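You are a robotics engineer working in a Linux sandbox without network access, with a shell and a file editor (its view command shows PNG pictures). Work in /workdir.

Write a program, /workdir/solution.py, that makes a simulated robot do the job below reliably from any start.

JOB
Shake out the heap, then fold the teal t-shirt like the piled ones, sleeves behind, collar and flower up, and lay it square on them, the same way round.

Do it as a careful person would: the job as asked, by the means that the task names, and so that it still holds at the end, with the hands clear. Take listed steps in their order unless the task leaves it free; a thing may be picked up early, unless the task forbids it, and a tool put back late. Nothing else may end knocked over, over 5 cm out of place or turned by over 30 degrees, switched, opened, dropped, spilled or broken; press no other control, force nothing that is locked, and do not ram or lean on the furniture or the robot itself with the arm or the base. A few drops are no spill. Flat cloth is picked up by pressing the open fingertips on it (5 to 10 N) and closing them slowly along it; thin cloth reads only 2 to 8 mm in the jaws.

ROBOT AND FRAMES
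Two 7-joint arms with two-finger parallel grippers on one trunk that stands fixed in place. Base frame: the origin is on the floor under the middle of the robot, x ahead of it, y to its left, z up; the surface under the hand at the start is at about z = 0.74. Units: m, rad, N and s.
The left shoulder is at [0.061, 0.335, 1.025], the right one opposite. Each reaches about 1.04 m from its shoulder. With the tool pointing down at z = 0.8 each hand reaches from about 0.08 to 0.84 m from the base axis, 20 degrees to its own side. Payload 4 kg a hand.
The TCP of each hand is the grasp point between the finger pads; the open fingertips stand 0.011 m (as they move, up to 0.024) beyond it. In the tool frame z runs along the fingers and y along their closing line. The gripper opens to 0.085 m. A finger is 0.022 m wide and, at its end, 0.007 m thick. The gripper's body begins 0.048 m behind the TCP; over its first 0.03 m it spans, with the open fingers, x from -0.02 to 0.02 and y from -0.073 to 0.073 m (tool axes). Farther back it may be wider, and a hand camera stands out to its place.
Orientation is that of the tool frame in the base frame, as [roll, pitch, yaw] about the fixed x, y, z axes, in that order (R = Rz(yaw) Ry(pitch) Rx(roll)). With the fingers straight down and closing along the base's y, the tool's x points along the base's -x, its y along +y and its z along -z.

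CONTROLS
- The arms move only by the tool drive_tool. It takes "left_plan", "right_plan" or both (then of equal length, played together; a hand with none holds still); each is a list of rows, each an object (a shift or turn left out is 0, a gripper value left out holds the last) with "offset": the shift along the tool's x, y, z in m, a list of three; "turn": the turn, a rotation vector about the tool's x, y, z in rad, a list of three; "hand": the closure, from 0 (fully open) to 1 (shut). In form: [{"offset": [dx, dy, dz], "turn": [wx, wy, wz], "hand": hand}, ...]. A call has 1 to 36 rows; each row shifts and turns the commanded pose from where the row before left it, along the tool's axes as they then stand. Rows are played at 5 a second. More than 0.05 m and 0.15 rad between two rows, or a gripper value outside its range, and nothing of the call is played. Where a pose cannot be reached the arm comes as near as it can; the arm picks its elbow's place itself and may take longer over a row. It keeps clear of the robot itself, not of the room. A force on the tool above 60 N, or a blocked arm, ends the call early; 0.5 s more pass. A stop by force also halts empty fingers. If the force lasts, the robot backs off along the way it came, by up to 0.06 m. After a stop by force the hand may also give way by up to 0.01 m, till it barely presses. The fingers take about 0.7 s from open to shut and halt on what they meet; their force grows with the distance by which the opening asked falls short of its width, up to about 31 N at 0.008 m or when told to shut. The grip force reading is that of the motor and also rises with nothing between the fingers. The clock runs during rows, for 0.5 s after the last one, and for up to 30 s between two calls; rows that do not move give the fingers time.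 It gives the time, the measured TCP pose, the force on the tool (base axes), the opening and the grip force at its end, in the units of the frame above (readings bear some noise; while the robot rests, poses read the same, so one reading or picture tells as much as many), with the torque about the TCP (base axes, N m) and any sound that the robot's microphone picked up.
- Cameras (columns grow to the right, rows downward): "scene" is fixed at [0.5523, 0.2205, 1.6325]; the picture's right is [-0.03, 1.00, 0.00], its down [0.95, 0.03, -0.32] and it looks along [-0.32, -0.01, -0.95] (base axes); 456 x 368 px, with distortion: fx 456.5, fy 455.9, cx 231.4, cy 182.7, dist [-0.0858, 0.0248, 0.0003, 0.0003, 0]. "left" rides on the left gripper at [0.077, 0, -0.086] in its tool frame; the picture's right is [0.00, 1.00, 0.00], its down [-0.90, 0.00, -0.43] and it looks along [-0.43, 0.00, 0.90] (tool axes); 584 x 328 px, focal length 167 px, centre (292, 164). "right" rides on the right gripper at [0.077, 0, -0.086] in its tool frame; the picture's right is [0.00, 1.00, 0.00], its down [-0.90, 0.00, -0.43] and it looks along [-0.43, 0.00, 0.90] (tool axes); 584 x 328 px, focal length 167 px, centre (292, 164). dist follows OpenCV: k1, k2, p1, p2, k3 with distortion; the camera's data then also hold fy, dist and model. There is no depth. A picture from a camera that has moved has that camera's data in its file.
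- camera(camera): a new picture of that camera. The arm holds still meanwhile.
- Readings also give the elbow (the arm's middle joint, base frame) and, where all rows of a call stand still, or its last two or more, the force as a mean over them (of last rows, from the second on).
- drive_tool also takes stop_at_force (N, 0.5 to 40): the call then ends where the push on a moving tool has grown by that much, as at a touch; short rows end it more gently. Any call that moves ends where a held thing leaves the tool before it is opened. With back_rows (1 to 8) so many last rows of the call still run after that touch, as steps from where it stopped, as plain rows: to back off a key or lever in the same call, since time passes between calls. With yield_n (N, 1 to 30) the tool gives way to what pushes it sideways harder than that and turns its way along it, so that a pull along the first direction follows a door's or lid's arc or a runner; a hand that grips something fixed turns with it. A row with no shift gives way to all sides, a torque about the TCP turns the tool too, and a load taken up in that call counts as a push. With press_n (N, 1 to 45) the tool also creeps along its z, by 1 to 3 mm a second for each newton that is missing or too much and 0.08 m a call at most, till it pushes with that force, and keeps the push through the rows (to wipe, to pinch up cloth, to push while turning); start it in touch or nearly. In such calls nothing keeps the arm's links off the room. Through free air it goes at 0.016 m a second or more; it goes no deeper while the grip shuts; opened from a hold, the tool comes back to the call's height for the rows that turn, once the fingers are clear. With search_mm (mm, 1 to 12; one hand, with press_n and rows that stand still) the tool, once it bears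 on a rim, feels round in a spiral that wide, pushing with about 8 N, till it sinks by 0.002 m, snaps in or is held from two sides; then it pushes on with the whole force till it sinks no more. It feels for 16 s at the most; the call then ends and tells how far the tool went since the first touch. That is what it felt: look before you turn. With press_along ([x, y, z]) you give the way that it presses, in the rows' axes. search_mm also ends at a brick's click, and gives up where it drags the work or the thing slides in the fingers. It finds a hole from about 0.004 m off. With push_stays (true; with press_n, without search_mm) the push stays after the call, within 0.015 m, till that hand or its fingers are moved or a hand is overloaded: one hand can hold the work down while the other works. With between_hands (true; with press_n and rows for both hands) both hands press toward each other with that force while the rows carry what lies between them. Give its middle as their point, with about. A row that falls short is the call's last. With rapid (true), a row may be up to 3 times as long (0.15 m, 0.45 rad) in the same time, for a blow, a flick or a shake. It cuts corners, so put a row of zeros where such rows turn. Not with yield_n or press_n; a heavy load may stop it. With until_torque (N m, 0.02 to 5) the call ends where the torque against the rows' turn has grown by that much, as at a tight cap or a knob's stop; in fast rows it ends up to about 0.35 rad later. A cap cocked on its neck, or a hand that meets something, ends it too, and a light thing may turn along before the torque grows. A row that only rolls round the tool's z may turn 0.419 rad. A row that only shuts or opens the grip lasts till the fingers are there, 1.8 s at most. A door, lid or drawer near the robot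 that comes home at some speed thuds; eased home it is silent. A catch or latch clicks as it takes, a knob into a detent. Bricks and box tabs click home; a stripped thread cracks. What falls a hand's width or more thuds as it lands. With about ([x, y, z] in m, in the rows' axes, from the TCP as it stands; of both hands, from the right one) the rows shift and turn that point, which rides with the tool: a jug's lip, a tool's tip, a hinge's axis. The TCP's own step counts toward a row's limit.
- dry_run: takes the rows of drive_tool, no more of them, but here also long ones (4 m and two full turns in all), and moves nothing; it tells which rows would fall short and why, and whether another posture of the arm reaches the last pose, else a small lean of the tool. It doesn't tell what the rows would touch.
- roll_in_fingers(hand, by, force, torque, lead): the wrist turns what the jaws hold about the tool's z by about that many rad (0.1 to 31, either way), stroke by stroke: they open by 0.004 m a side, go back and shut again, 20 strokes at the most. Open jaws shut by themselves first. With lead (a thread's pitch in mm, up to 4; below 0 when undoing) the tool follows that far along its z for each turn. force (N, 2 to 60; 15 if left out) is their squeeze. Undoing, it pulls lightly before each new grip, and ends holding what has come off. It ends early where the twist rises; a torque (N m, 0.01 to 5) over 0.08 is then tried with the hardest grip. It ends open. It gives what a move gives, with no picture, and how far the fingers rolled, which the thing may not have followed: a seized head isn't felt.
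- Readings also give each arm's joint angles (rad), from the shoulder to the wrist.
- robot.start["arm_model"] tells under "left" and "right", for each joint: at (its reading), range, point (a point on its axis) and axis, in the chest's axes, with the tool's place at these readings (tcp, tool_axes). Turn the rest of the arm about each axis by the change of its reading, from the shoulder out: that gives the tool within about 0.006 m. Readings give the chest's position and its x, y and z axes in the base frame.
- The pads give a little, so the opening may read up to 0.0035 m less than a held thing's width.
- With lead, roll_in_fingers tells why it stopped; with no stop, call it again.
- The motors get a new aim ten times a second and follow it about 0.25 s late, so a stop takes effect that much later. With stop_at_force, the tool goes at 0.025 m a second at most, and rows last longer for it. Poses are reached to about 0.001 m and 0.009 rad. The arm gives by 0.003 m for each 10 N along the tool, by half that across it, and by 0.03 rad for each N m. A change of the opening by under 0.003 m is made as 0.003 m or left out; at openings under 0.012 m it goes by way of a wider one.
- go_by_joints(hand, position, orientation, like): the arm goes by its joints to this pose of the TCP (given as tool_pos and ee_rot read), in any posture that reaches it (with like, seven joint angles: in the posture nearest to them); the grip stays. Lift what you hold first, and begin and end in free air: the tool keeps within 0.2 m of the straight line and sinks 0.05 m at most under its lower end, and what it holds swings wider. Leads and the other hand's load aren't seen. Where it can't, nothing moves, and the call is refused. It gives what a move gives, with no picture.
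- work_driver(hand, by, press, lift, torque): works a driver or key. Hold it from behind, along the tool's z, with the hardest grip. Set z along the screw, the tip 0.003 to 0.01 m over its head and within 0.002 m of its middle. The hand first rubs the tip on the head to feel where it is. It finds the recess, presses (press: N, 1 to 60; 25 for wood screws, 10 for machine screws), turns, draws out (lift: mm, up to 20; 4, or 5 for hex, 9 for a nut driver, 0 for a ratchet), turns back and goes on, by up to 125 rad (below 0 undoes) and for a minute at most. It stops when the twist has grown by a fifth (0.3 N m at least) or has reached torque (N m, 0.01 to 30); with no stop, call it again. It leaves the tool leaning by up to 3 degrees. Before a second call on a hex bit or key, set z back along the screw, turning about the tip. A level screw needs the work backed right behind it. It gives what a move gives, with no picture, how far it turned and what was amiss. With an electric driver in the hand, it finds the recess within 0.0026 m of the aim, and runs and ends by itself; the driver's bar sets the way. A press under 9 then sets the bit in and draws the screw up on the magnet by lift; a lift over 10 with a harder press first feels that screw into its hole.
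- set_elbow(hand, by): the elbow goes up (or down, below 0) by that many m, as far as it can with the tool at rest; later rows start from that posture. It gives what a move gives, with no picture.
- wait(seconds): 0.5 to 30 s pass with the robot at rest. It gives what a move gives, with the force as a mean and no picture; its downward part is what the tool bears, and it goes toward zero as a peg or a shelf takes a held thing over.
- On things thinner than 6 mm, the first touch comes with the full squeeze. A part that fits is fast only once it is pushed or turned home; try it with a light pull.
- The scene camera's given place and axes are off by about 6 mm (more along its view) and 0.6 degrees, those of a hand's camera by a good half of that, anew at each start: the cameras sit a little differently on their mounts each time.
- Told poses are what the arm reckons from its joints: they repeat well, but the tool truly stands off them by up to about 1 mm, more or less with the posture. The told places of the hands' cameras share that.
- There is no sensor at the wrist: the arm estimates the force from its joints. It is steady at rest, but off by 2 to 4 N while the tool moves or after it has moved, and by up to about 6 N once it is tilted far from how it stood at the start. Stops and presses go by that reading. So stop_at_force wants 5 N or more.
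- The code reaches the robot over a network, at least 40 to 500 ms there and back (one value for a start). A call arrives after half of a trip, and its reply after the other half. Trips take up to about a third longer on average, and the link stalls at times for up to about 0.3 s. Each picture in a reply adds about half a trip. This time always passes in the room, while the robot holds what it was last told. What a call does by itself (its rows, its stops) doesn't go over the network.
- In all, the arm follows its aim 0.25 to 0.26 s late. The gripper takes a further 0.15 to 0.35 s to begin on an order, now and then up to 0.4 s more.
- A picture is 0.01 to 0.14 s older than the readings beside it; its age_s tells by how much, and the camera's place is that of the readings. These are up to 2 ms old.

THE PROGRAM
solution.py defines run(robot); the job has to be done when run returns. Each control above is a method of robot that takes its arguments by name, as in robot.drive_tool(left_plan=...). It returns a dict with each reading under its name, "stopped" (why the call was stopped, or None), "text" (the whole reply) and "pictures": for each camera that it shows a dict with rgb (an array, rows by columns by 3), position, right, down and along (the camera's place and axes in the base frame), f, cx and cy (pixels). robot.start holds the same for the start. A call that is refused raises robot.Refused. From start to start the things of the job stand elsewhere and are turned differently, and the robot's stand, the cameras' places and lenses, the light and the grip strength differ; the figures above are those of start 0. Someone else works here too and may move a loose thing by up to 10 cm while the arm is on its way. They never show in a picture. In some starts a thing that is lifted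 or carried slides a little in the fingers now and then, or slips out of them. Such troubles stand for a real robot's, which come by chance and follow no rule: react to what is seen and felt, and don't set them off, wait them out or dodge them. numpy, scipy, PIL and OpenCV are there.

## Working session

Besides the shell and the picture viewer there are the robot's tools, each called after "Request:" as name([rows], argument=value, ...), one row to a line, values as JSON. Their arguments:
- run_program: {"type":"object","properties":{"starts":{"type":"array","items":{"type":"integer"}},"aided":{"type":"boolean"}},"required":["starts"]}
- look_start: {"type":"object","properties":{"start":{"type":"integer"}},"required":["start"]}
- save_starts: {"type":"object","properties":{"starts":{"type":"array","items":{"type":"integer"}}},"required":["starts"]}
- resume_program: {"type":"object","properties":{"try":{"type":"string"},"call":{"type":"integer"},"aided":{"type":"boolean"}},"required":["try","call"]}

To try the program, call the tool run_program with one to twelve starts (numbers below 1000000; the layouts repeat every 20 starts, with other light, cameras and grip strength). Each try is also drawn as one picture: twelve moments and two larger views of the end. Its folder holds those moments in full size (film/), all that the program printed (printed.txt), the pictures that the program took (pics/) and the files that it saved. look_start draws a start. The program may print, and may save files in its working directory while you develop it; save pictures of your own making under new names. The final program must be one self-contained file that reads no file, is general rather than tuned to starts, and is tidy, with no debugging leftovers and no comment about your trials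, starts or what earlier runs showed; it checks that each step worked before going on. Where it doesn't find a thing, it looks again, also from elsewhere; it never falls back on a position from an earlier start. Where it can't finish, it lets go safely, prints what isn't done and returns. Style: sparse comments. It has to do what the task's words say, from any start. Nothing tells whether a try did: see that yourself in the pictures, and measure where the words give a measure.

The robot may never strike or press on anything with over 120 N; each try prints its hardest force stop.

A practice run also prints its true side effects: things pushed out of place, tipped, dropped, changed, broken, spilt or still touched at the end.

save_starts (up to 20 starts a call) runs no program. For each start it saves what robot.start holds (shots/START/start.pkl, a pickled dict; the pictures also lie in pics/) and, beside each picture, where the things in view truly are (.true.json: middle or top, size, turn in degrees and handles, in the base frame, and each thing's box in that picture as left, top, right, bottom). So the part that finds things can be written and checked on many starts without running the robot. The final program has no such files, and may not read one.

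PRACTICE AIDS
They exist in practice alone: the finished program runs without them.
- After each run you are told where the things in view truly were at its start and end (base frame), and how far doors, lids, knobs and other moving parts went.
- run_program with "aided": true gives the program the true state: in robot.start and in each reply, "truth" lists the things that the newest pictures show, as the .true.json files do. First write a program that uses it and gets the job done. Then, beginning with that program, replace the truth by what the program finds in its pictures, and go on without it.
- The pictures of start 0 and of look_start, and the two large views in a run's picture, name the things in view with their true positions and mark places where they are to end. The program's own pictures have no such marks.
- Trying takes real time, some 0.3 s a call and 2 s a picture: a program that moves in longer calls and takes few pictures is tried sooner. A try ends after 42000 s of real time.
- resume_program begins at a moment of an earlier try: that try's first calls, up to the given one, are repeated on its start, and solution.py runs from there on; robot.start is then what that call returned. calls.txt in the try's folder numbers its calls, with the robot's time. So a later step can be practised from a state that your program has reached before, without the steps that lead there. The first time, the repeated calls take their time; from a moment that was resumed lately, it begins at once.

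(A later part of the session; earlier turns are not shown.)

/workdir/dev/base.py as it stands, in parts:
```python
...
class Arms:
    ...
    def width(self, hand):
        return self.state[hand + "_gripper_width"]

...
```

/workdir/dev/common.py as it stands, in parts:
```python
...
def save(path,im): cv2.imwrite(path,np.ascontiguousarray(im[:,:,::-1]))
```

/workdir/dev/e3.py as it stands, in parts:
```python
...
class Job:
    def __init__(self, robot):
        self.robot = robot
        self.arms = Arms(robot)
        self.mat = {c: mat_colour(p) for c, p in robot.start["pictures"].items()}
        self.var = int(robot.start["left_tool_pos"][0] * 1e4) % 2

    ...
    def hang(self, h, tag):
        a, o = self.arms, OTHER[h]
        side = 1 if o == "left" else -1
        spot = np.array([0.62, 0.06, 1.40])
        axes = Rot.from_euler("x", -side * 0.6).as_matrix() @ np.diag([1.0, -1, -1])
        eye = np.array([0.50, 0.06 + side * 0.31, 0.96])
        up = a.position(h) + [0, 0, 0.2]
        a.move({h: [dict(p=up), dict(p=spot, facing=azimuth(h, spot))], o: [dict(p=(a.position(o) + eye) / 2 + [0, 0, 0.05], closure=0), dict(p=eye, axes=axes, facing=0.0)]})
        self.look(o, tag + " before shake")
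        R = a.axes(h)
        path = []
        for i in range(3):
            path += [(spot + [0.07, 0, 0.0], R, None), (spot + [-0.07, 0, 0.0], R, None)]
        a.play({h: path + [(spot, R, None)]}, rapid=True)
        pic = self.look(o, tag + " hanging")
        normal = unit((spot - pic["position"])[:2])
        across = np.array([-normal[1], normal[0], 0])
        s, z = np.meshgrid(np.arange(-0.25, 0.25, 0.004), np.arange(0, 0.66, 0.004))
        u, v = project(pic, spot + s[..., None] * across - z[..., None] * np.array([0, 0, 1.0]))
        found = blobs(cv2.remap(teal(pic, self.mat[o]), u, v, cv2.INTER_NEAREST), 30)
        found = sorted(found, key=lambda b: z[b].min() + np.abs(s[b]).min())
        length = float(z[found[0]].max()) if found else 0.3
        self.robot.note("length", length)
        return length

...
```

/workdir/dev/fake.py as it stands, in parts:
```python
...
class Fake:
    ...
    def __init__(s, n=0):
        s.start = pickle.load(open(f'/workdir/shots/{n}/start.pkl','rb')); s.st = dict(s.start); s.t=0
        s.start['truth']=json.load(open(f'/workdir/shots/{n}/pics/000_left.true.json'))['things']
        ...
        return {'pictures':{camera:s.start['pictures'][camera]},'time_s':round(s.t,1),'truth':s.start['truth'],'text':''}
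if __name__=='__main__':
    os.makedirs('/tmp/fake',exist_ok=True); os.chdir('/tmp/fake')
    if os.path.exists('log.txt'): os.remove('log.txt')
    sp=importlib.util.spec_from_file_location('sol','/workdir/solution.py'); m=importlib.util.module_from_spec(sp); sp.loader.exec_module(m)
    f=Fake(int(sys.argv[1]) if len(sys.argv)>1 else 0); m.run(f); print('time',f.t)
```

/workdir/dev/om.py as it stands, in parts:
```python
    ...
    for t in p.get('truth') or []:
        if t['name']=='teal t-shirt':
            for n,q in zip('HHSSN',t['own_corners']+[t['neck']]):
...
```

View /tmp/a.png

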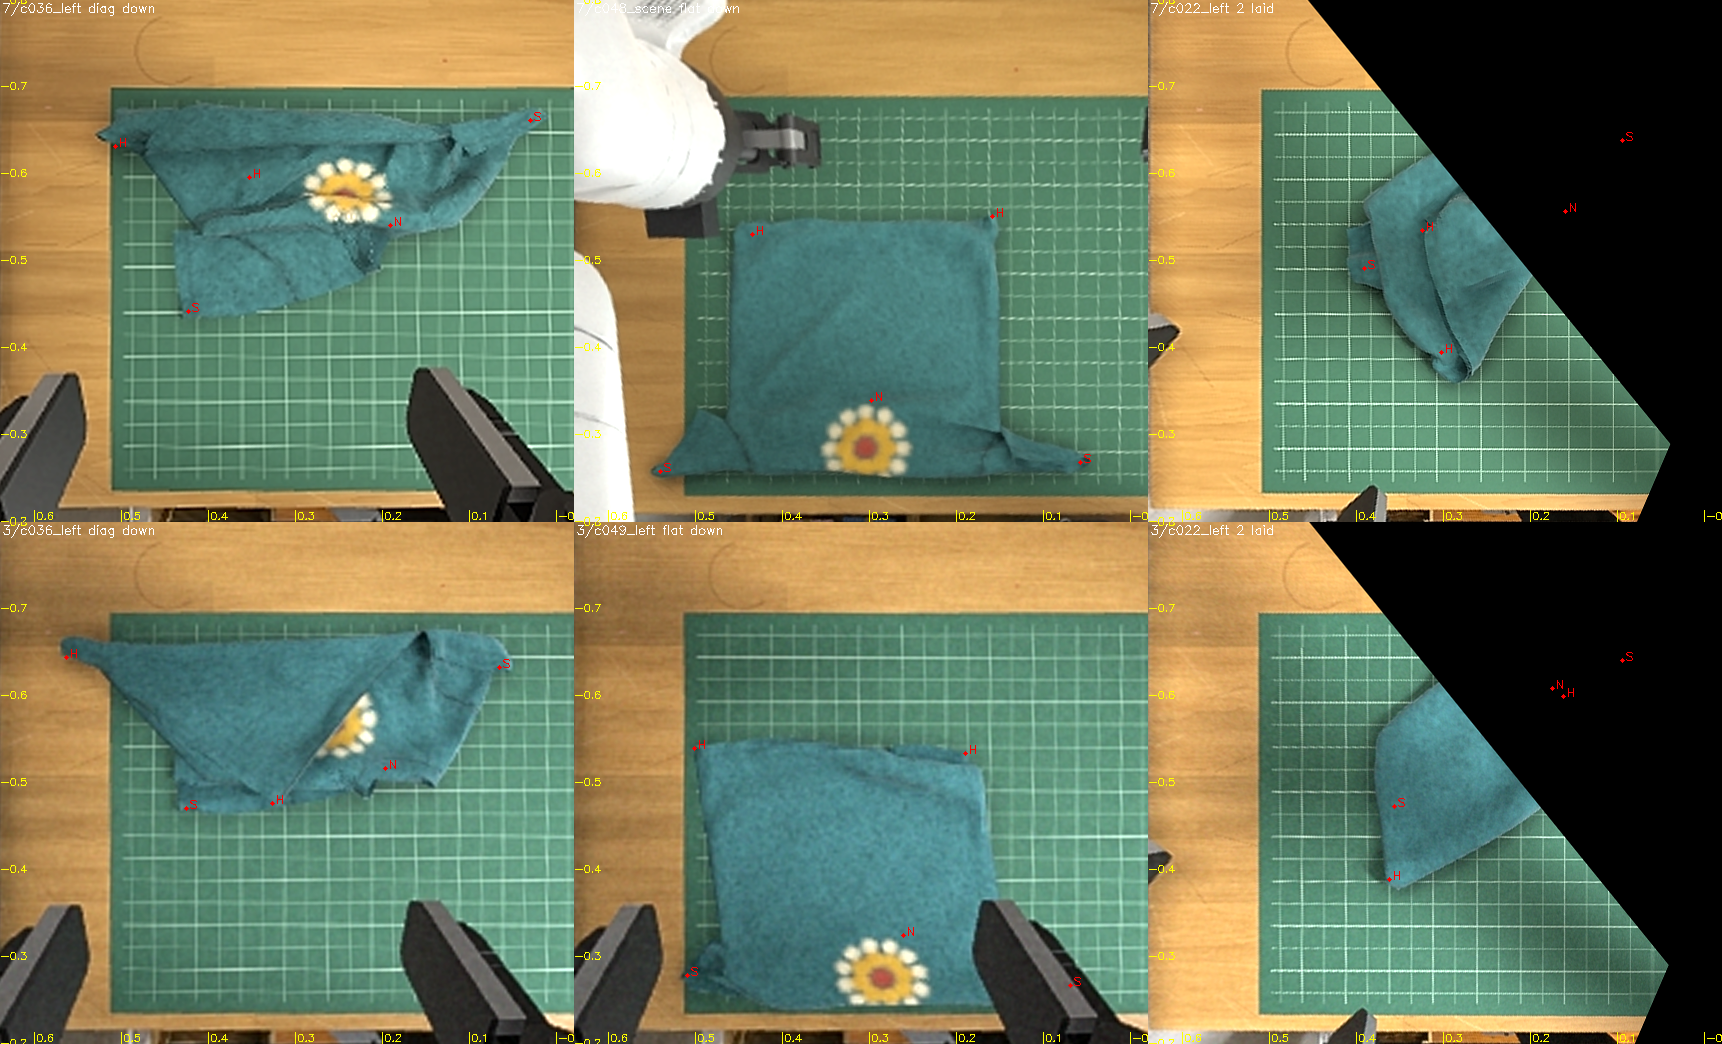

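View /tmp/b.png

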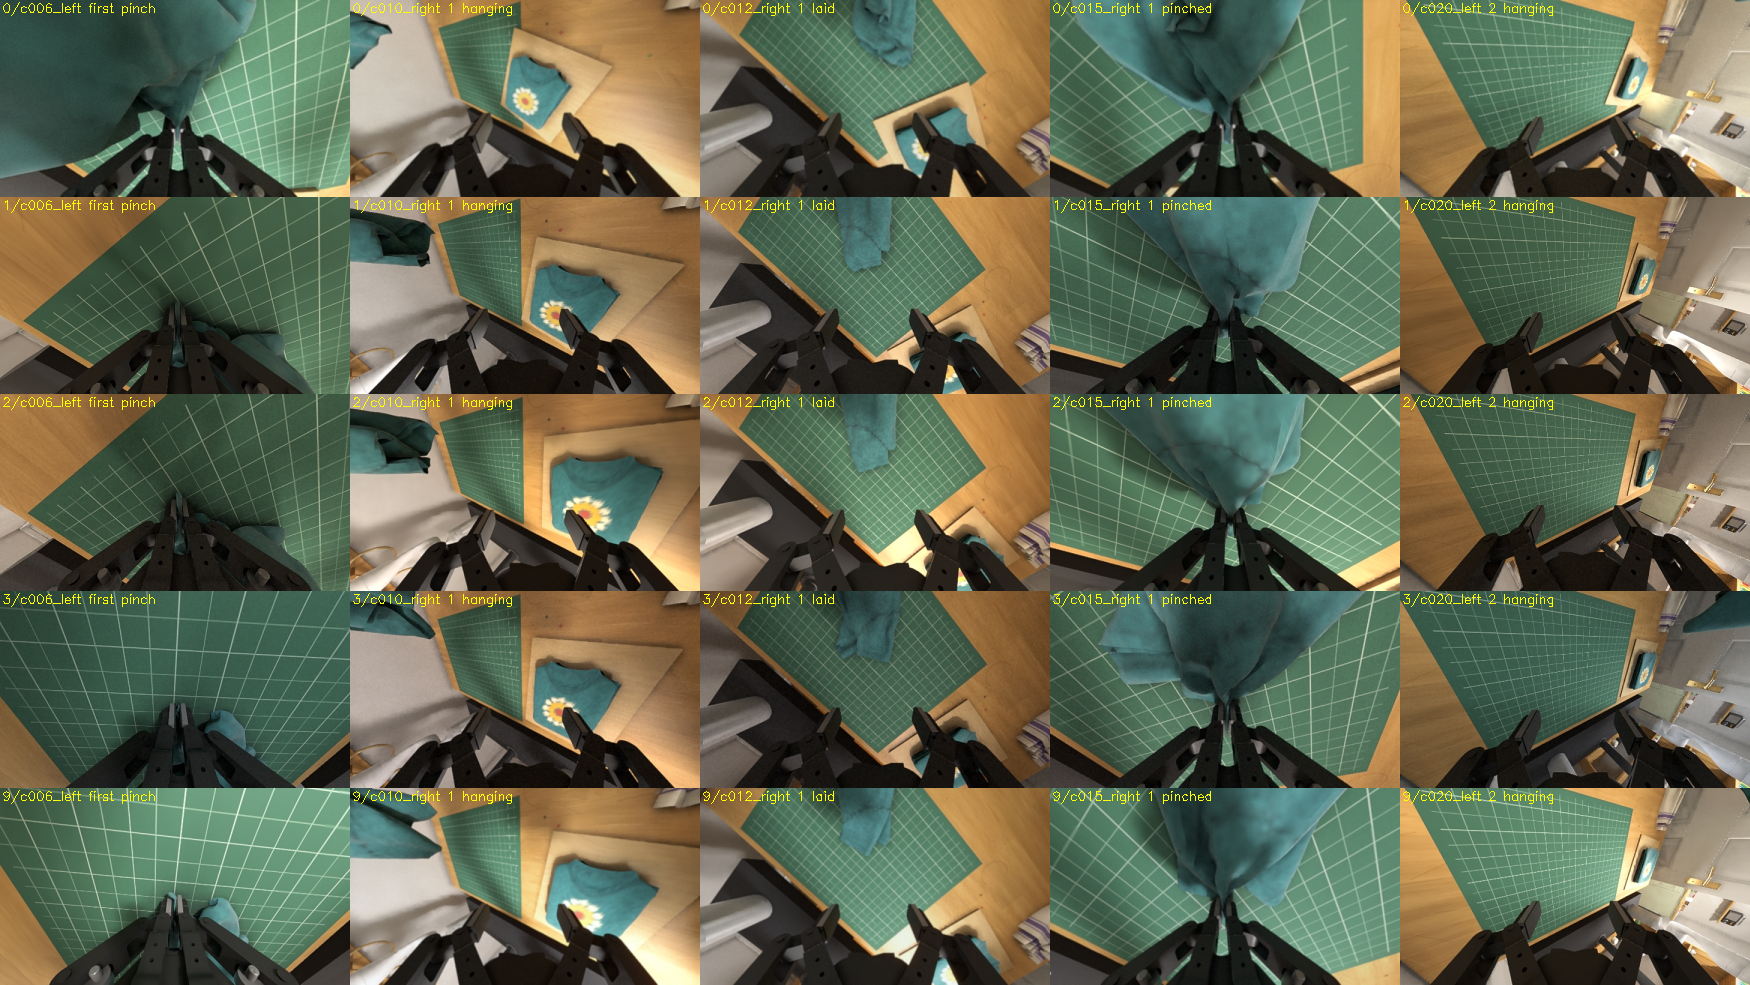

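```bash
cd /workdir; cat > dev/sim.py <<'E'
"""My own rough cloth simulator + stand-in robot, for testing program logic only."""
import sys, os, pickle, json, time, importlib.util, traceback
os.environ['OMP_NUM_THREADS']='1'; os.environ['OPENBLAS_NUM_THREADS']='1'
import numpy as np, cv2, scipy.sparse as sp
cv2.setNumThreads(1)
from scipy.spatial import Delaunay, cKDTree
from scipy.spatial.transform import Rotation as Rot
Z=0.74
HALF=[(0.152,0),(0.152,0.245),(0.19,0.215),(0.248,0.29),(0.152,0.372),(0.05,0.40),(0.025,0.39)]
POLY=np.array(HALF+[(-x,y) for x,y in HALF[::-1]])
def cross(a,b): return np.stack([a[:,1]*b[:,2]-a[:,2]*b[:,1],a[:,2]*b[:,0]-a[:,0]*b[:,2],a[:,0]*b[:,1]-a[:,1]*b[:,0]],1)
def dot(a,b): return np.einsum('ij,ij->i',a,b)
class Cloth:
    def __init__(s,rng,h=0.022,bend=float(os.environ.get('BEND',0.011))):
        pts=[]
        for a,b in zip(POLY,np.roll(POLY,-1,0)):
            n=max(1,int(round(np.linalg.norm(b-a)/h))); pts+=[a+(b-a)*i/n for i in range(n)]
        P=POLY.astype('f4')
        for j,x in enumerate(np.arange(-12,13)*h*0.866):
            for y in np.arange(0,0.42,h)+(j%2)*h/2:
                if cv2.pointPolygonTest(P,(float(x),float(y)),True)>0.55*h: pts.append((x,y))
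        s.uv=uv=np.array(pts); T=Delaunay(uv).simplices
        e1=uv[T[:,1]]-uv[T[:,0]]; e2=uv[T[:,2]]-uv[T[:,0]]; A=(e1[:,0]*e2[:,1]-e1[:,1]*e2[:,0])/2
        keep=np.array([cv2.pointPolygonTest(P,tuple(map(float,c)),True)>0.002 for c in uv[T].mean(1)])&(np.abs(A)>2e-5)
        T=np.where((A>0)[:,None],T,T[:,::-1])[keep]; s.T=T; n=s.n=len(uv)
        ed={}
        for t in T:
            for k in range(3): ed.setdefault(tuple(sorted((t[k],t[(k+1)%3]))),[]).append(t[(k+2)%3])
        E=np.array(list(ed)); m=len(E); s.L=np.linalg.norm(uv[E[:,0]]-uv[E[:,1]],axis=1)
        s.D=sp.csr_matrix((np.tile([1.,-1.],m),E.ravel(),np.arange(m+1)*2),shape=(m,n)); s.Dt=s.D.T.tocsr()
        K=np.zeros((n,n)); area=np.abs(A[keep]).sum()/n
        def cot(a,b): return (a@b)/abs(a[0]*b[1]-a[1]*b[0])
        for (i,j),o in ed.items():
            if len(o)==2:
                e0=uv[j]-uv[i]; a,b,c,d=uv[o[0]]-uv[i],uv[o[1]]-uv[i],uv[o[0]]-uv[j],uv[o[1]]-uv[j]
                c1,c2,c3,c4=cot(e0,a),cot(e0,b),cot(-e0,c),cot(-e0,d); k=np.array([c3+c4,c1+c2,-c1-c3,-c2-c4])
                AA=(abs(e0[0]*a[1]-e0[1]*a[0])+abs(e0[0]*b[1]-e0[1]*b[0]))/2; ix=[i,j,o[0],o[1]]
                K[np.ix_(ix,ix)]+=np.outer(k,k)/AA
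        s.K=sp.csr_matrix(K*9.81*bend**3/area)
        s.key=[int(np.argmin(np.linalg.norm(uv-p,axis=1))) for p in [(-0.152,0),(0.152,0),(-0.248,0.29),(0.248,0.29),(0,0.39)]]
        s.far=np.linalg.norm(uv[:,None]-uv[T].mean(1)[None],axis=2)>1.45*h
        s.x=np.c_[uv,np.zeros(n)]; s.v=np.zeros((n,3)); s.box=None; s.k=0; s.xc=None; s.pull=np.zeros((n,3))
    def floor(s,x):
        z=np.where((x[:,0]>0.22)|(x[:,2]>Z-0.004)&(x[:,0]>0.215),Z+0.001,0.0)
        if s.box is not None:
            c,a=s.box; d=x[:,:2]-c; u=np.abs(d@a); w=np.abs(d@[-a[1],a[0]])
            z=z+0.05*np.clip(np.minimum(0.122-u,0.102-w)/0.012,0,1)
        return z
    def step(s,idx,tgt):
        x,v=s.x,s.v; dt=0.0008; sub=5; H=0.004
        if s.xc is None or np.abs((x-s.xc)-(x-s.xc).mean(0)).max()>0.004:
            pr=cKDTree(x).sparse_distance_matrix(cKDTree(x[s.T].mean(1)),0.024,output_type='ndarray')
            ok=s.far[pr['i'],pr['j']]; s.pi,s.pj=pr['i'][ok],pr['j'][ok]; s.xc=x.copy()
        C=None
        if len(s.pi):
            a=x[s.T[:,0]]; e1=x[s.T[:,1]]-a; e2=x[s.T[:,2]]-a; N=cross(e1,e2); nn=np.sqrt(dot(N,N))[:,None]+1e-12; N/=nn
            r=x[s.pi]-a[s.pj]; d=dot(r,N[s.pj]); k=np.flatnonzero(np.abs(d)<H+0.003)
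            j=s.pj[k]; r=r[k]; b1=dot(r,(cross(e2,N)/nn)[j]); b2=dot(r,(cross(N,e1)/nn)[j])
            ok=(b1>-0.12)&(b2>-0.12)&(b1+b2<1.12); k=k[ok]; m=len(k)
            if m:
                j=j[ok]; b1=b1[ok]; b2=b2[ok]; nrm=N[j]*np.sign(d[k])[:,None]; ids=np.c_[s.pi[k],s.T[j]]
                W=np.c_[np.ones(m),b1+b2-1,-b1,-b2]
                C=sp.csr_matrix((W.ravel(),ids.ravel(),np.arange(m+1)*4),shape=(m,s.n)); Ct=C.T
                load=np.bincount(ids.ravel(),np.abs(W).ravel(),s.n); w=1/(np.abs(W)*load[ids]).sum(1)
        zf=s.floor(x); x0=x[idx].copy()
        for q in range(sub):
            xv=s.D@np.hstack([x,v]); e=xv[:,:3]; l=np.sqrt(dot(e,e))+1e-9; st=l-s.L
            f=(np.where(st>0,4.2e5,6e4)*st+50*dot(xv[:,3:],e)/l)/l
            acc=-(s.Dt@(e*f[:,None]+1.0*xv[:,3:]))-s.K@(x+0.02*v); s.pull=acc.copy(); acc[:,2]-=9.81
            v+=acc*dt; v*=1-1.3*dt
            if C is not None:
                cv=C@np.hstack([x,v]); vn=dot(cv[:,3:],nrm); gap=dot(cv[:,:3],nrm)-H
                jn=np.maximum(0,-vn+np.where(gap>0,-gap/dt,np.minimum(-gap*60,0.15)))
                vt=cv[:,3:]-vn[:,None]*nrm; jt=np.minimum(1,0.5*jn/(np.sqrt(dot(vt,vt))+1e-9))
                v+=Ct@((nrm*jn[:,None]-vt*jt[:,None])*w[:,None])
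            gap=x[:,2]-zf; jn=np.maximum(0,-v[:,2]-np.maximum(gap/dt,-0.1))*(gap>-0.03)
            v[:,2]+=jn; v[:,:2]*=np.maximum(0,1-0.7*jn/(np.hypot(v[:,0],v[:,1])+1e-9))[:,None]
            if len(idx): v[idx]=(tgt-x0)/(dt*sub)
            x+=v*dt
def ext(w): return 0.0243-0.057*(1-np.sqrt(1-((w/2-0.0059)/0.057)**2))
class Sim:
    class Refused(Exception): pass
    def __init__(s,seed):
        s.rng=rng=np.random.default_rng(seed); n=seed%20
        st=pickle.load(open(f'/workdir/shots/{n}/start.pkl','rb')); s.cam0=st['pictures']; s.base={k:v for k,v in st.items() if k!='pictures'}
        s.c=c=Cloth(rng); s.t=0; s.awake=0; s.quiet=0; s.warned=set(); s.slips=[]; s.shift=None
        s.pile=np.array([rng.uniform(0.40,0.47),rng.uniform(-0.31,-0.135)]); s.pyaw=np.radians(rng.uniform(-19,7)); s.setpile()
        s.h={h:dict(p=np.array(st[h+'_tool_pos']),R=Rot.from_euler('xyz',st[h+'_ee_rot']).as_matrix(),w=0.085,goal=0.085,held={},F=np.zeros(3)) for h in('left','right')}
        for h in s.h.values(): h['cp']=h['p'].copy(); h['cR']=h['R'].copy()
        s.err={k:(rng.normal(0,0.002,3),Rot.from_rotvec(rng.normal(0,0.0035,3)).as_matrix()) for k in('left','right','scene')}
        s.occ={}
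        for k in ('left','right'):
            im=cv2.imread(f'/workdir/runs/005_start7/c003_left.png'); m=(im.max(2)<90)|(im.astype(int).max(2)-im.min(2)<14); m[:190]=0
            m=np.zeros(m.shape,'u1'); f=np.array([(228,194),(232,215),(215,250),(228,285),(292,278),(292,328),(50,328),(135,250),(170,238),(205,197)])
            cv2.fillPoly(m,[f,np.c_[584-f[:,0],f[:,1]]],1); s.occ[k]=m>0
        fn=f'/workdir/dev/heaps/{seed}.npy'; mode=os.environ.get('INIT','heap')
        if mode=='flat':
            a=rng.uniform(-0.1,0.1)+float(os.environ.get('ANG',0)); R=Rot.from_euler('z',a).as_matrix()@np.diag([1,1,1] if seed%2 else [-1,1,-1])
            c.x=(c.x-[0,0.2,0])@R.T+[0.48,0.29,Z+0.002]
        elif os.path.exists(fn): c.x=np.load(fn)
        else:
            i=np.array([rng.integers(c.n)]); c.x=(c.x-c.x[i])@Rot.random(random_state=seed).as_matrix().T+[0.435,0.33,1.3]; p=c.x[i].copy()
            for k in range(1100):
                if k>400: p=p+[0.0006*np.cos(k/50),0.0006*np.sin(k/50),-0.0007]
                else: c.v*=0.99
                c.step(i,p)
            for k in range(300): c.step(i[:0],p[:0])
            c.x[:,:2]+=[0.435,0.33]-c.x[:,:2].mean(0); os.makedirs('/workdir/dev/heaps',exist_ok=True); np.save(fn,c.x)
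        c.v[:]=0; c.xc=None; s.quiet=99
        s.start=s.reply(); s.start['pictures']={k:s.render(k) for k in('scene','right','left')}; s.start['arm_model']=st['arm_model']
    def setpile(s): s.c.box=(s.pile,np.array([np.cos(s.pyaw),np.sin(s.pyaw)]))
    def truth(s):
        x=s.c.x; r=lambda a:np.round(a,3).tolist()
        return [dict(name='teal t-shirt',centre=r(x.mean(0)),own_corners=r(x[s.c.key[:4]]),neck=r(x[s.c.key[4]]),lies_open=0,top_z=r(x[:,2].max()))]
    def reply(s,stopped=None):
        r=dict(s.base,time_s=round(s.t,1),stopped=stopped,text='',pictures={})
        if os.environ.get('AID','1')=='1': r['truth']=s.truth()
        for k,h in s.h.items():
            r[k+'_tool_pos']=np.round(h['p'],4).tolist(); r[k+'_ee_rot']=Rot.from_matrix(h['R']).as_euler('xyz').tolist()
            r[k+'_gripper_width']=round(max(h['w'],0.0045 if h['held'] else 0),4); r[k+'_force']=np.round(h['F'],1).tolist()
        return r
    def tick(s):
        c=s.c; dt=0.004; s.t+=dt; idx=[]; tg=[]; busy=False
        if s.slips and s.t>s.slips[0]:
            hs=[h for h in s.h.values() if h['held'] and h['p'][2]>0.85]
            if hs: hs[s.rng.integers(len(hs))]['held']={}; s.slips.pop(0); print('  SLIP at',round(s.t,1))
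        for h in s.h.values():
            h['p']=h['p']+(h['cp']-h['p'])*dt/0.1; h['R']=h['R']+(h['cR']-h['R'])*dt/0.1
            w0=h['w']; h['w']+=np.clip(h['goal']-w0,-0.11*dt,0.11*dt); e=ext(h['w'])
            top=Z+(0.05 if np.linalg.norm(h['p'][:2]-s.pile)<0.13 else 0)
            low=h['p'][2]+e*h['R'][2,2]-0.011*abs(h['R'][2,0])-(h['w']/2+0.004)*abs(h['R'][2,1]); h['F']=np.array([0,0,max(0,top-low)/0.0003])
            if h['F'][2]>30: s.warn('press %d N'%(h['F'][2]//10*10))
            if h['w']>w0+1e-9 and h['w']>0.01: busy|=bool(h['held']); h['held']={}
            if h['w']<w0-1e-9:
                q=(c.x-h['p'])@h['R']; m=(np.abs(q[:,0])<0.0135)&(q[:,2]>-0.02)&(q[:,2]<e+0.006+0.011*abs(h['R'][2,0]))&(np.abs(q[:,1])<h['w']/2+0.009)
                for i in np.flatnonzero(m&(np.abs(q[:,1])>h['w']/2-0.006)): h['held'].setdefault(i,q[i].copy())
                if h['w']>0.006:
                    for q in h['held'].values(): q[1]-=np.sign(q[1])*(w0-h['w'])/2*(abs(q[1])>0.002)
                    free=[i for i in np.flatnonzero(m) if i not in h['held']]; c.v[free,2]+=0.05
            if h['held']:
                i=list(h['held']); t=np.array(list(h['held'].values()))@h['R'].T+h['p']; t[:,2]=np.maximum(t[:,2],top+0.001); idx+=i; tg.append(t)
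                busy|=np.abs(t-c.x[i]).max()>2e-5; h['F']=h['F']+c.pull[i].sum(0)*0.06/c.n*2
        s.quiet=0 if busy else s.quiet
        if s.quiet<60:
            c.step(np.array(idx,int),np.vstack(tg) if tg else np.zeros((0,3))); s.awake+=dt
            s.quiet=s.quiet+1 if np.percentile(np.abs(c.v),97)<0.012 else max(0,s.quiet)+0.1
    def warn(s,m):
        if m not in s.warned: s.warned.add(m); print('  WARN t=%.1f'%s.t,m)
    def run(s,sec):
        for _ in range(int(sec/0.004)): s.tick()
    def drive_tool(s,left_plan=None,right_plan=None,rapid=False,stop_at_force=None,press_n=None,**kw):
        plans={k:p for k,p in(('left',left_plan),('right',right_plan)) if p}; n=len(next(iter(plans.values()))); k=3 if rapid else 1
        for p in plans.values():
            assert len(p)==n<=36
            for r in p:
                if np.linalg.norm(r.get('offset',0))>0.05*k or np.linalg.norm(r.get('turn',0))>0.15*k or not 0<=r.get('hand',0)<=1: raise s.Refused(f'row {r}')
        s.run(0.15); F0={k:s.h[k]['F'].copy() for k in plans}; stopped=None
        for i in range(n):
            T=0.2; mv={}
            for k,p in plans.items():
                h=s.h[k]; o=h['cR']@np.array(p[i].get('offset',[0,0,0.])); w=np.array(p[i].get('turn',[0,0,0.]))
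                T=max(T,np.linalg.norm(o)/(0.025 if stop_at_force else 0.36),np.linalg.norm(w)/1.2)
                if 'hand' in p[i]:
                    h['goal']=0.085*(1-p[i]['hand'])
                    if not o.any() and not w.any() and abs(h['goal']-h['w'])>0.002: T=max(T,abs(h['goal']-h['w'])/0.11+0.3)
                mv[k]=(o,w)
            m=int(T/0.004); dR={k:Rot.from_rotvec(w/m).as_matrix() for k,(o,w) in mv.items()}
            for _ in range(m):
                for k,(o,w) in mv.items():
                    h=s.h[k]; h['cp']=h['cp']+o/m; h['cR']=h['cR']@dR[k]
                    if press_n: h['cp']=h['cp']+h['cR'][:,2]*np.clip((press_n-h['F'][2])*0.002,-0.02,0.02)*0.004
                s.tick()
                if stop_at_force and any(np.linalg.norm(s.h[k]['F']-F0[k])>stop_at_force for k in plans):
                    stopped='the force on the tool changed by as much as was asked'
                    for k in plans: s.h[k]['cp']=s.h[k]['p'].copy()
                    break
            s.check()
            if stopped: break
        s.run(0.6); return s.reply(stopped)
    def check(s):
        seg={}
        for k,h in s.h.items():
            sh=np.array([0.06,0.333 if k=='left' else -0.333,1.025]); wr=h['cp']-0.31*h['cR'][:,2]; d=np.linalg.norm(wr-sh)
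            if d>0.722 or d<0.27 or wr[1]>0.585 or h['cp'][1]>0.585: s.warn(f'{k} reach {np.round(h["cp"],1)} d={d:.2f} wrist_y={wr[1]:.2f}')
            seg[k]=np.array([h['cp']-t*h['cR'][:,2] for t in np.arange(0.05,0.32,0.02)]+[h['cp']+h['cR']@[0.07,0,-t] for t in(0.13,0.17)])
        d=np.linalg.norm(seg['left'][:,None]-seg['right'][None],axis=2).min()
        if d<0.125: s.warn(f'hands near {d:.2f}')
    def go_by_joints(s,hand,position,orientation,like=None):
        h=s.h[hand]; h['p']=np.array(position); h['R']=Rot.from_euler('xyz',orientation).as_matrix(); h['cp']=h['p'].copy(); h['cR']=h['R'].copy(); s.t+=4; return s.reply()
    def wait(s,seconds): s.run(seconds); return s.reply()
    def set_elbow(s,hand,by): return s.reply()
    def camera(s,camera):
        s.run(0.3); r=s.reply(); return dict(pictures={camera:s.render(camera)},truth=r.get('truth'),text='')
    def paint(s,uv,front):
        r=np.hypot(uv[:,0],uv[:,1]-0.26); col=np.tile([62.,112,110],(len(uv),1))
        col[front&(r<0.047+0.006*np.cos(12*np.arctan2(uv[:,0],uv[:,1]-0.26)))]=(225,222,205); col[front&(r<0.032)]=(220,180,70); col[front&(r<0.012)]=(200,85,65); return col
    def render(s,cam):
        if cam=='scene': pic={k:v for k,v in s.cam0[cam].items() if k not in('rgb','dist','fy')}; H,W=368,456
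        else:
            h=s.h[cam]; R=h['R']; H,W=328,584
            pic=dict(position=h['p']+R@[0.077,0,-0.086],right=R[:,1].copy(),down=R@[-0.902,0,-0.4317],along=R@[-0.4317,0,0.902],f=167.1,cx=292.,cy=164.)
        dp,dR=s.err[cam]; M=np.c_[pic['right'],pic['down'],pic['along']]@dR; o=pic['position']+dp
        v,u=np.indices((H,W)); ray=np.dstack([(u-pic['cx'])/pic['f'],(v-pic['cy'])/pic['f'],np.ones((H,W))])@M.T
        def plane(z): t=(z-o[2])/np.minimum(ray[...,2],-1e-3); return o[:2]+ray[...,:2]*t[...,None],t
        P,depth=plane(Z); im=np.zeros((H,W,3))+(170,165,160); X,Y=P[...,0],P[...,1]
        im[(X>0.22)&(X<1.1)&(Y>-0.55)&(Y<0.645)]=(200,150,85); m=(X>0.24)&(X<0.69)&(Y>-0.08)&(Y<0.52); im[m]=(85,130,100); im[m&((X%0.025<0.002)|(Y%0.025<0.002))]=(150,185,160)
        a=s.c.box[1]; B=np.c_[[a[1],-a[0]],a]; q=(P-s.pile)@B; im[(np.abs(q[...,0])<0.14)&(np.abs(q[...,1])<0.16)]=(220,185,130)
        for z in np.arange(0.008,0.051,0.006):
            P,t=plane(Z+z); q=(P-s.pile)@B; m=(np.abs(q[...,0])<0.089)&(q[...,1]>-0.112)&(q[...,1]<np.minimum(0.113-0.35*(np.abs(q[...,0])-0.05),0.10+5*q[...,0]**2))
            im[m]=s.paint(q[m]+[0,0.286],np.full(m.sum(),z>0.047))*(1 if z>0.047 else 0.5); depth[m]=t[m]
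        c=s.c; X=(c.x-o)@M; p=X[:,:2]/np.maximum(X[:,2:],1e-3)*pic['f']+[pic['cx'],pic['cy']]
        N=cross(c.x[c.T[:,1]]-c.x[c.T[:,0]],c.x[c.T[:,2]]-c.x[c.T[:,0]]); N/=np.linalg.norm(N,axis=1)[:,None]+1e-12; fr=dot(N,o-c.x[c.T[:,0]])>0
        for k,t in enumerate(c.T):
            if X[t,2].min()<0.02: continue
            q=p[t]; x0,y0=np.maximum(np.ceil(q.min(0)).astype(int),0); x1,y1=np.minimum(q.max(0).astype(int)+1,(W,H))
            e1,e2=q[1]-q[0],q[2]-q[0]; det=e1[0]*e2[1]-e1[1]*e2[0]
            if x1<=x0 or y1<=y0 or abs(det)<1e-6: continue
            du,dv=u[y0:y1,x0:x1]-q[0,0],v[y0:y1,x0:x1]-q[0,1]; b1=(du*e2[1]-dv*e2[0])/det; b2=(dv*e1[0]-du*e1[1])/det; b=np.dstack([1-b1-b2,b1,b2])
            z=1/(b@(1/X[t,2]))-0.002; m=(b.min(2)>=-1e-6)&(z<depth[y0:y1,x0:x1])
            if m.any():
                depth[y0:y1,x0:x1][m]=z[m]; im[y0:y1,x0:x1][m]=s.paint(b[m]@c.uv[t],np.full(m.sum(),fr[k]))*(0.55+0.45*abs(N[k]@[0.2,-0.3,0.93]))
        if cam!='scene': im[s.occ[cam]]=(45,43,42)
        pic['rgb']=np.clip(cv2.GaussianBlur(im,(0,0),0.7)+s.rng.normal(0,2,im.shape),0,255).astype('u1'); return pic
    def verdict(s):
        a=s.c.box[1]; q=(s.c.x[:,:2]-s.pile)@np.c_[a,[-a[1],a[0]]]; lo,hi=q.min(0),q.max(0)
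        return 'edges(mm) near %d far %d right %d left %d top %d neck %s'%(*(1000*np.array([-0.1145-lo[0],hi[0]-0.1145,-0.0945-lo[1],hi[1]-0.0945,s.c.x[:,2].max()-0.791])),np.round(q[s.c.key[4]],3))
if __name__=='__main__':
    src=open(os.environ.get('SOL','/workdir/solution.py')).read()
    for seed in map(int,sys.argv[1:]):
        d=f'/tmp/sim/start{seed}'; os.system(f'rm -rf {d}; mkdir -p {d}'); os.chdir(d); m={'__name__':'sol'}; exec(compile(src,'solution.py','exec'),m)
        t0=time.time(); r=Sim(seed); r.slips=eval(os.environ.get('SLIPS','[]'))
        try: m['run'](r)
        except Exception: traceback.print_exc()
        r.run(1); np.save('end.npy',r.c.x); print(f'seed {seed} t={r.t:.0f} awake={r.awake:.0f} real={time.time()-t0:.0f}',r.verdict(),flush=True)
E
sed -i 's/length = float(z\[found\[0\]\].max()) if found else 0.3/length = float(1.40 - np.array(self.robot.truth["own_corners"])[:, 2].min())/' dev/e3.py
cat dev/base.py dev/dbg.py dev/e3.py > /tmp/e3.py; (SOL=/tmp/e3.py python3 dev/sim.py 1 & SOL=/tmp/e3.py python3 dev/sim.py 2; wait) 2>&1 | tail; python3 dev/om.py /tmp/a.png 4 0.0016 /tmp/sim/start{1,2}/c0{03,12,36,49}*.png
```

```text
  WARN t=68.9 hands near 0.07
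  WARN t=69.5 hands near 0.11
  WARN t=78.2 left reach [0.3 0.5 0.8] d=0.26 wrist_y=0.46
seed 2 t=85 awake=53 real=52 edges(mm) near 17 far -98 right -429 left 500 top -16 neck [-0.001  0.55 ]
  WARN t=21.0 hands near 0.12
  WARN t=47.4 hands near 0.11
  WARN t=47.6 hands near 0.10
  WARN t=64.9 hands near 0.08
  WARN t=78.4 left reach [0.3 0.5 0.8] d=0.26 wrist_y=0.47
seed 1 t=85 awake=52 real=55 edges(mm) near 196 far -349 right -499 left 404 top -8 neck [-0.235  0.438]
```

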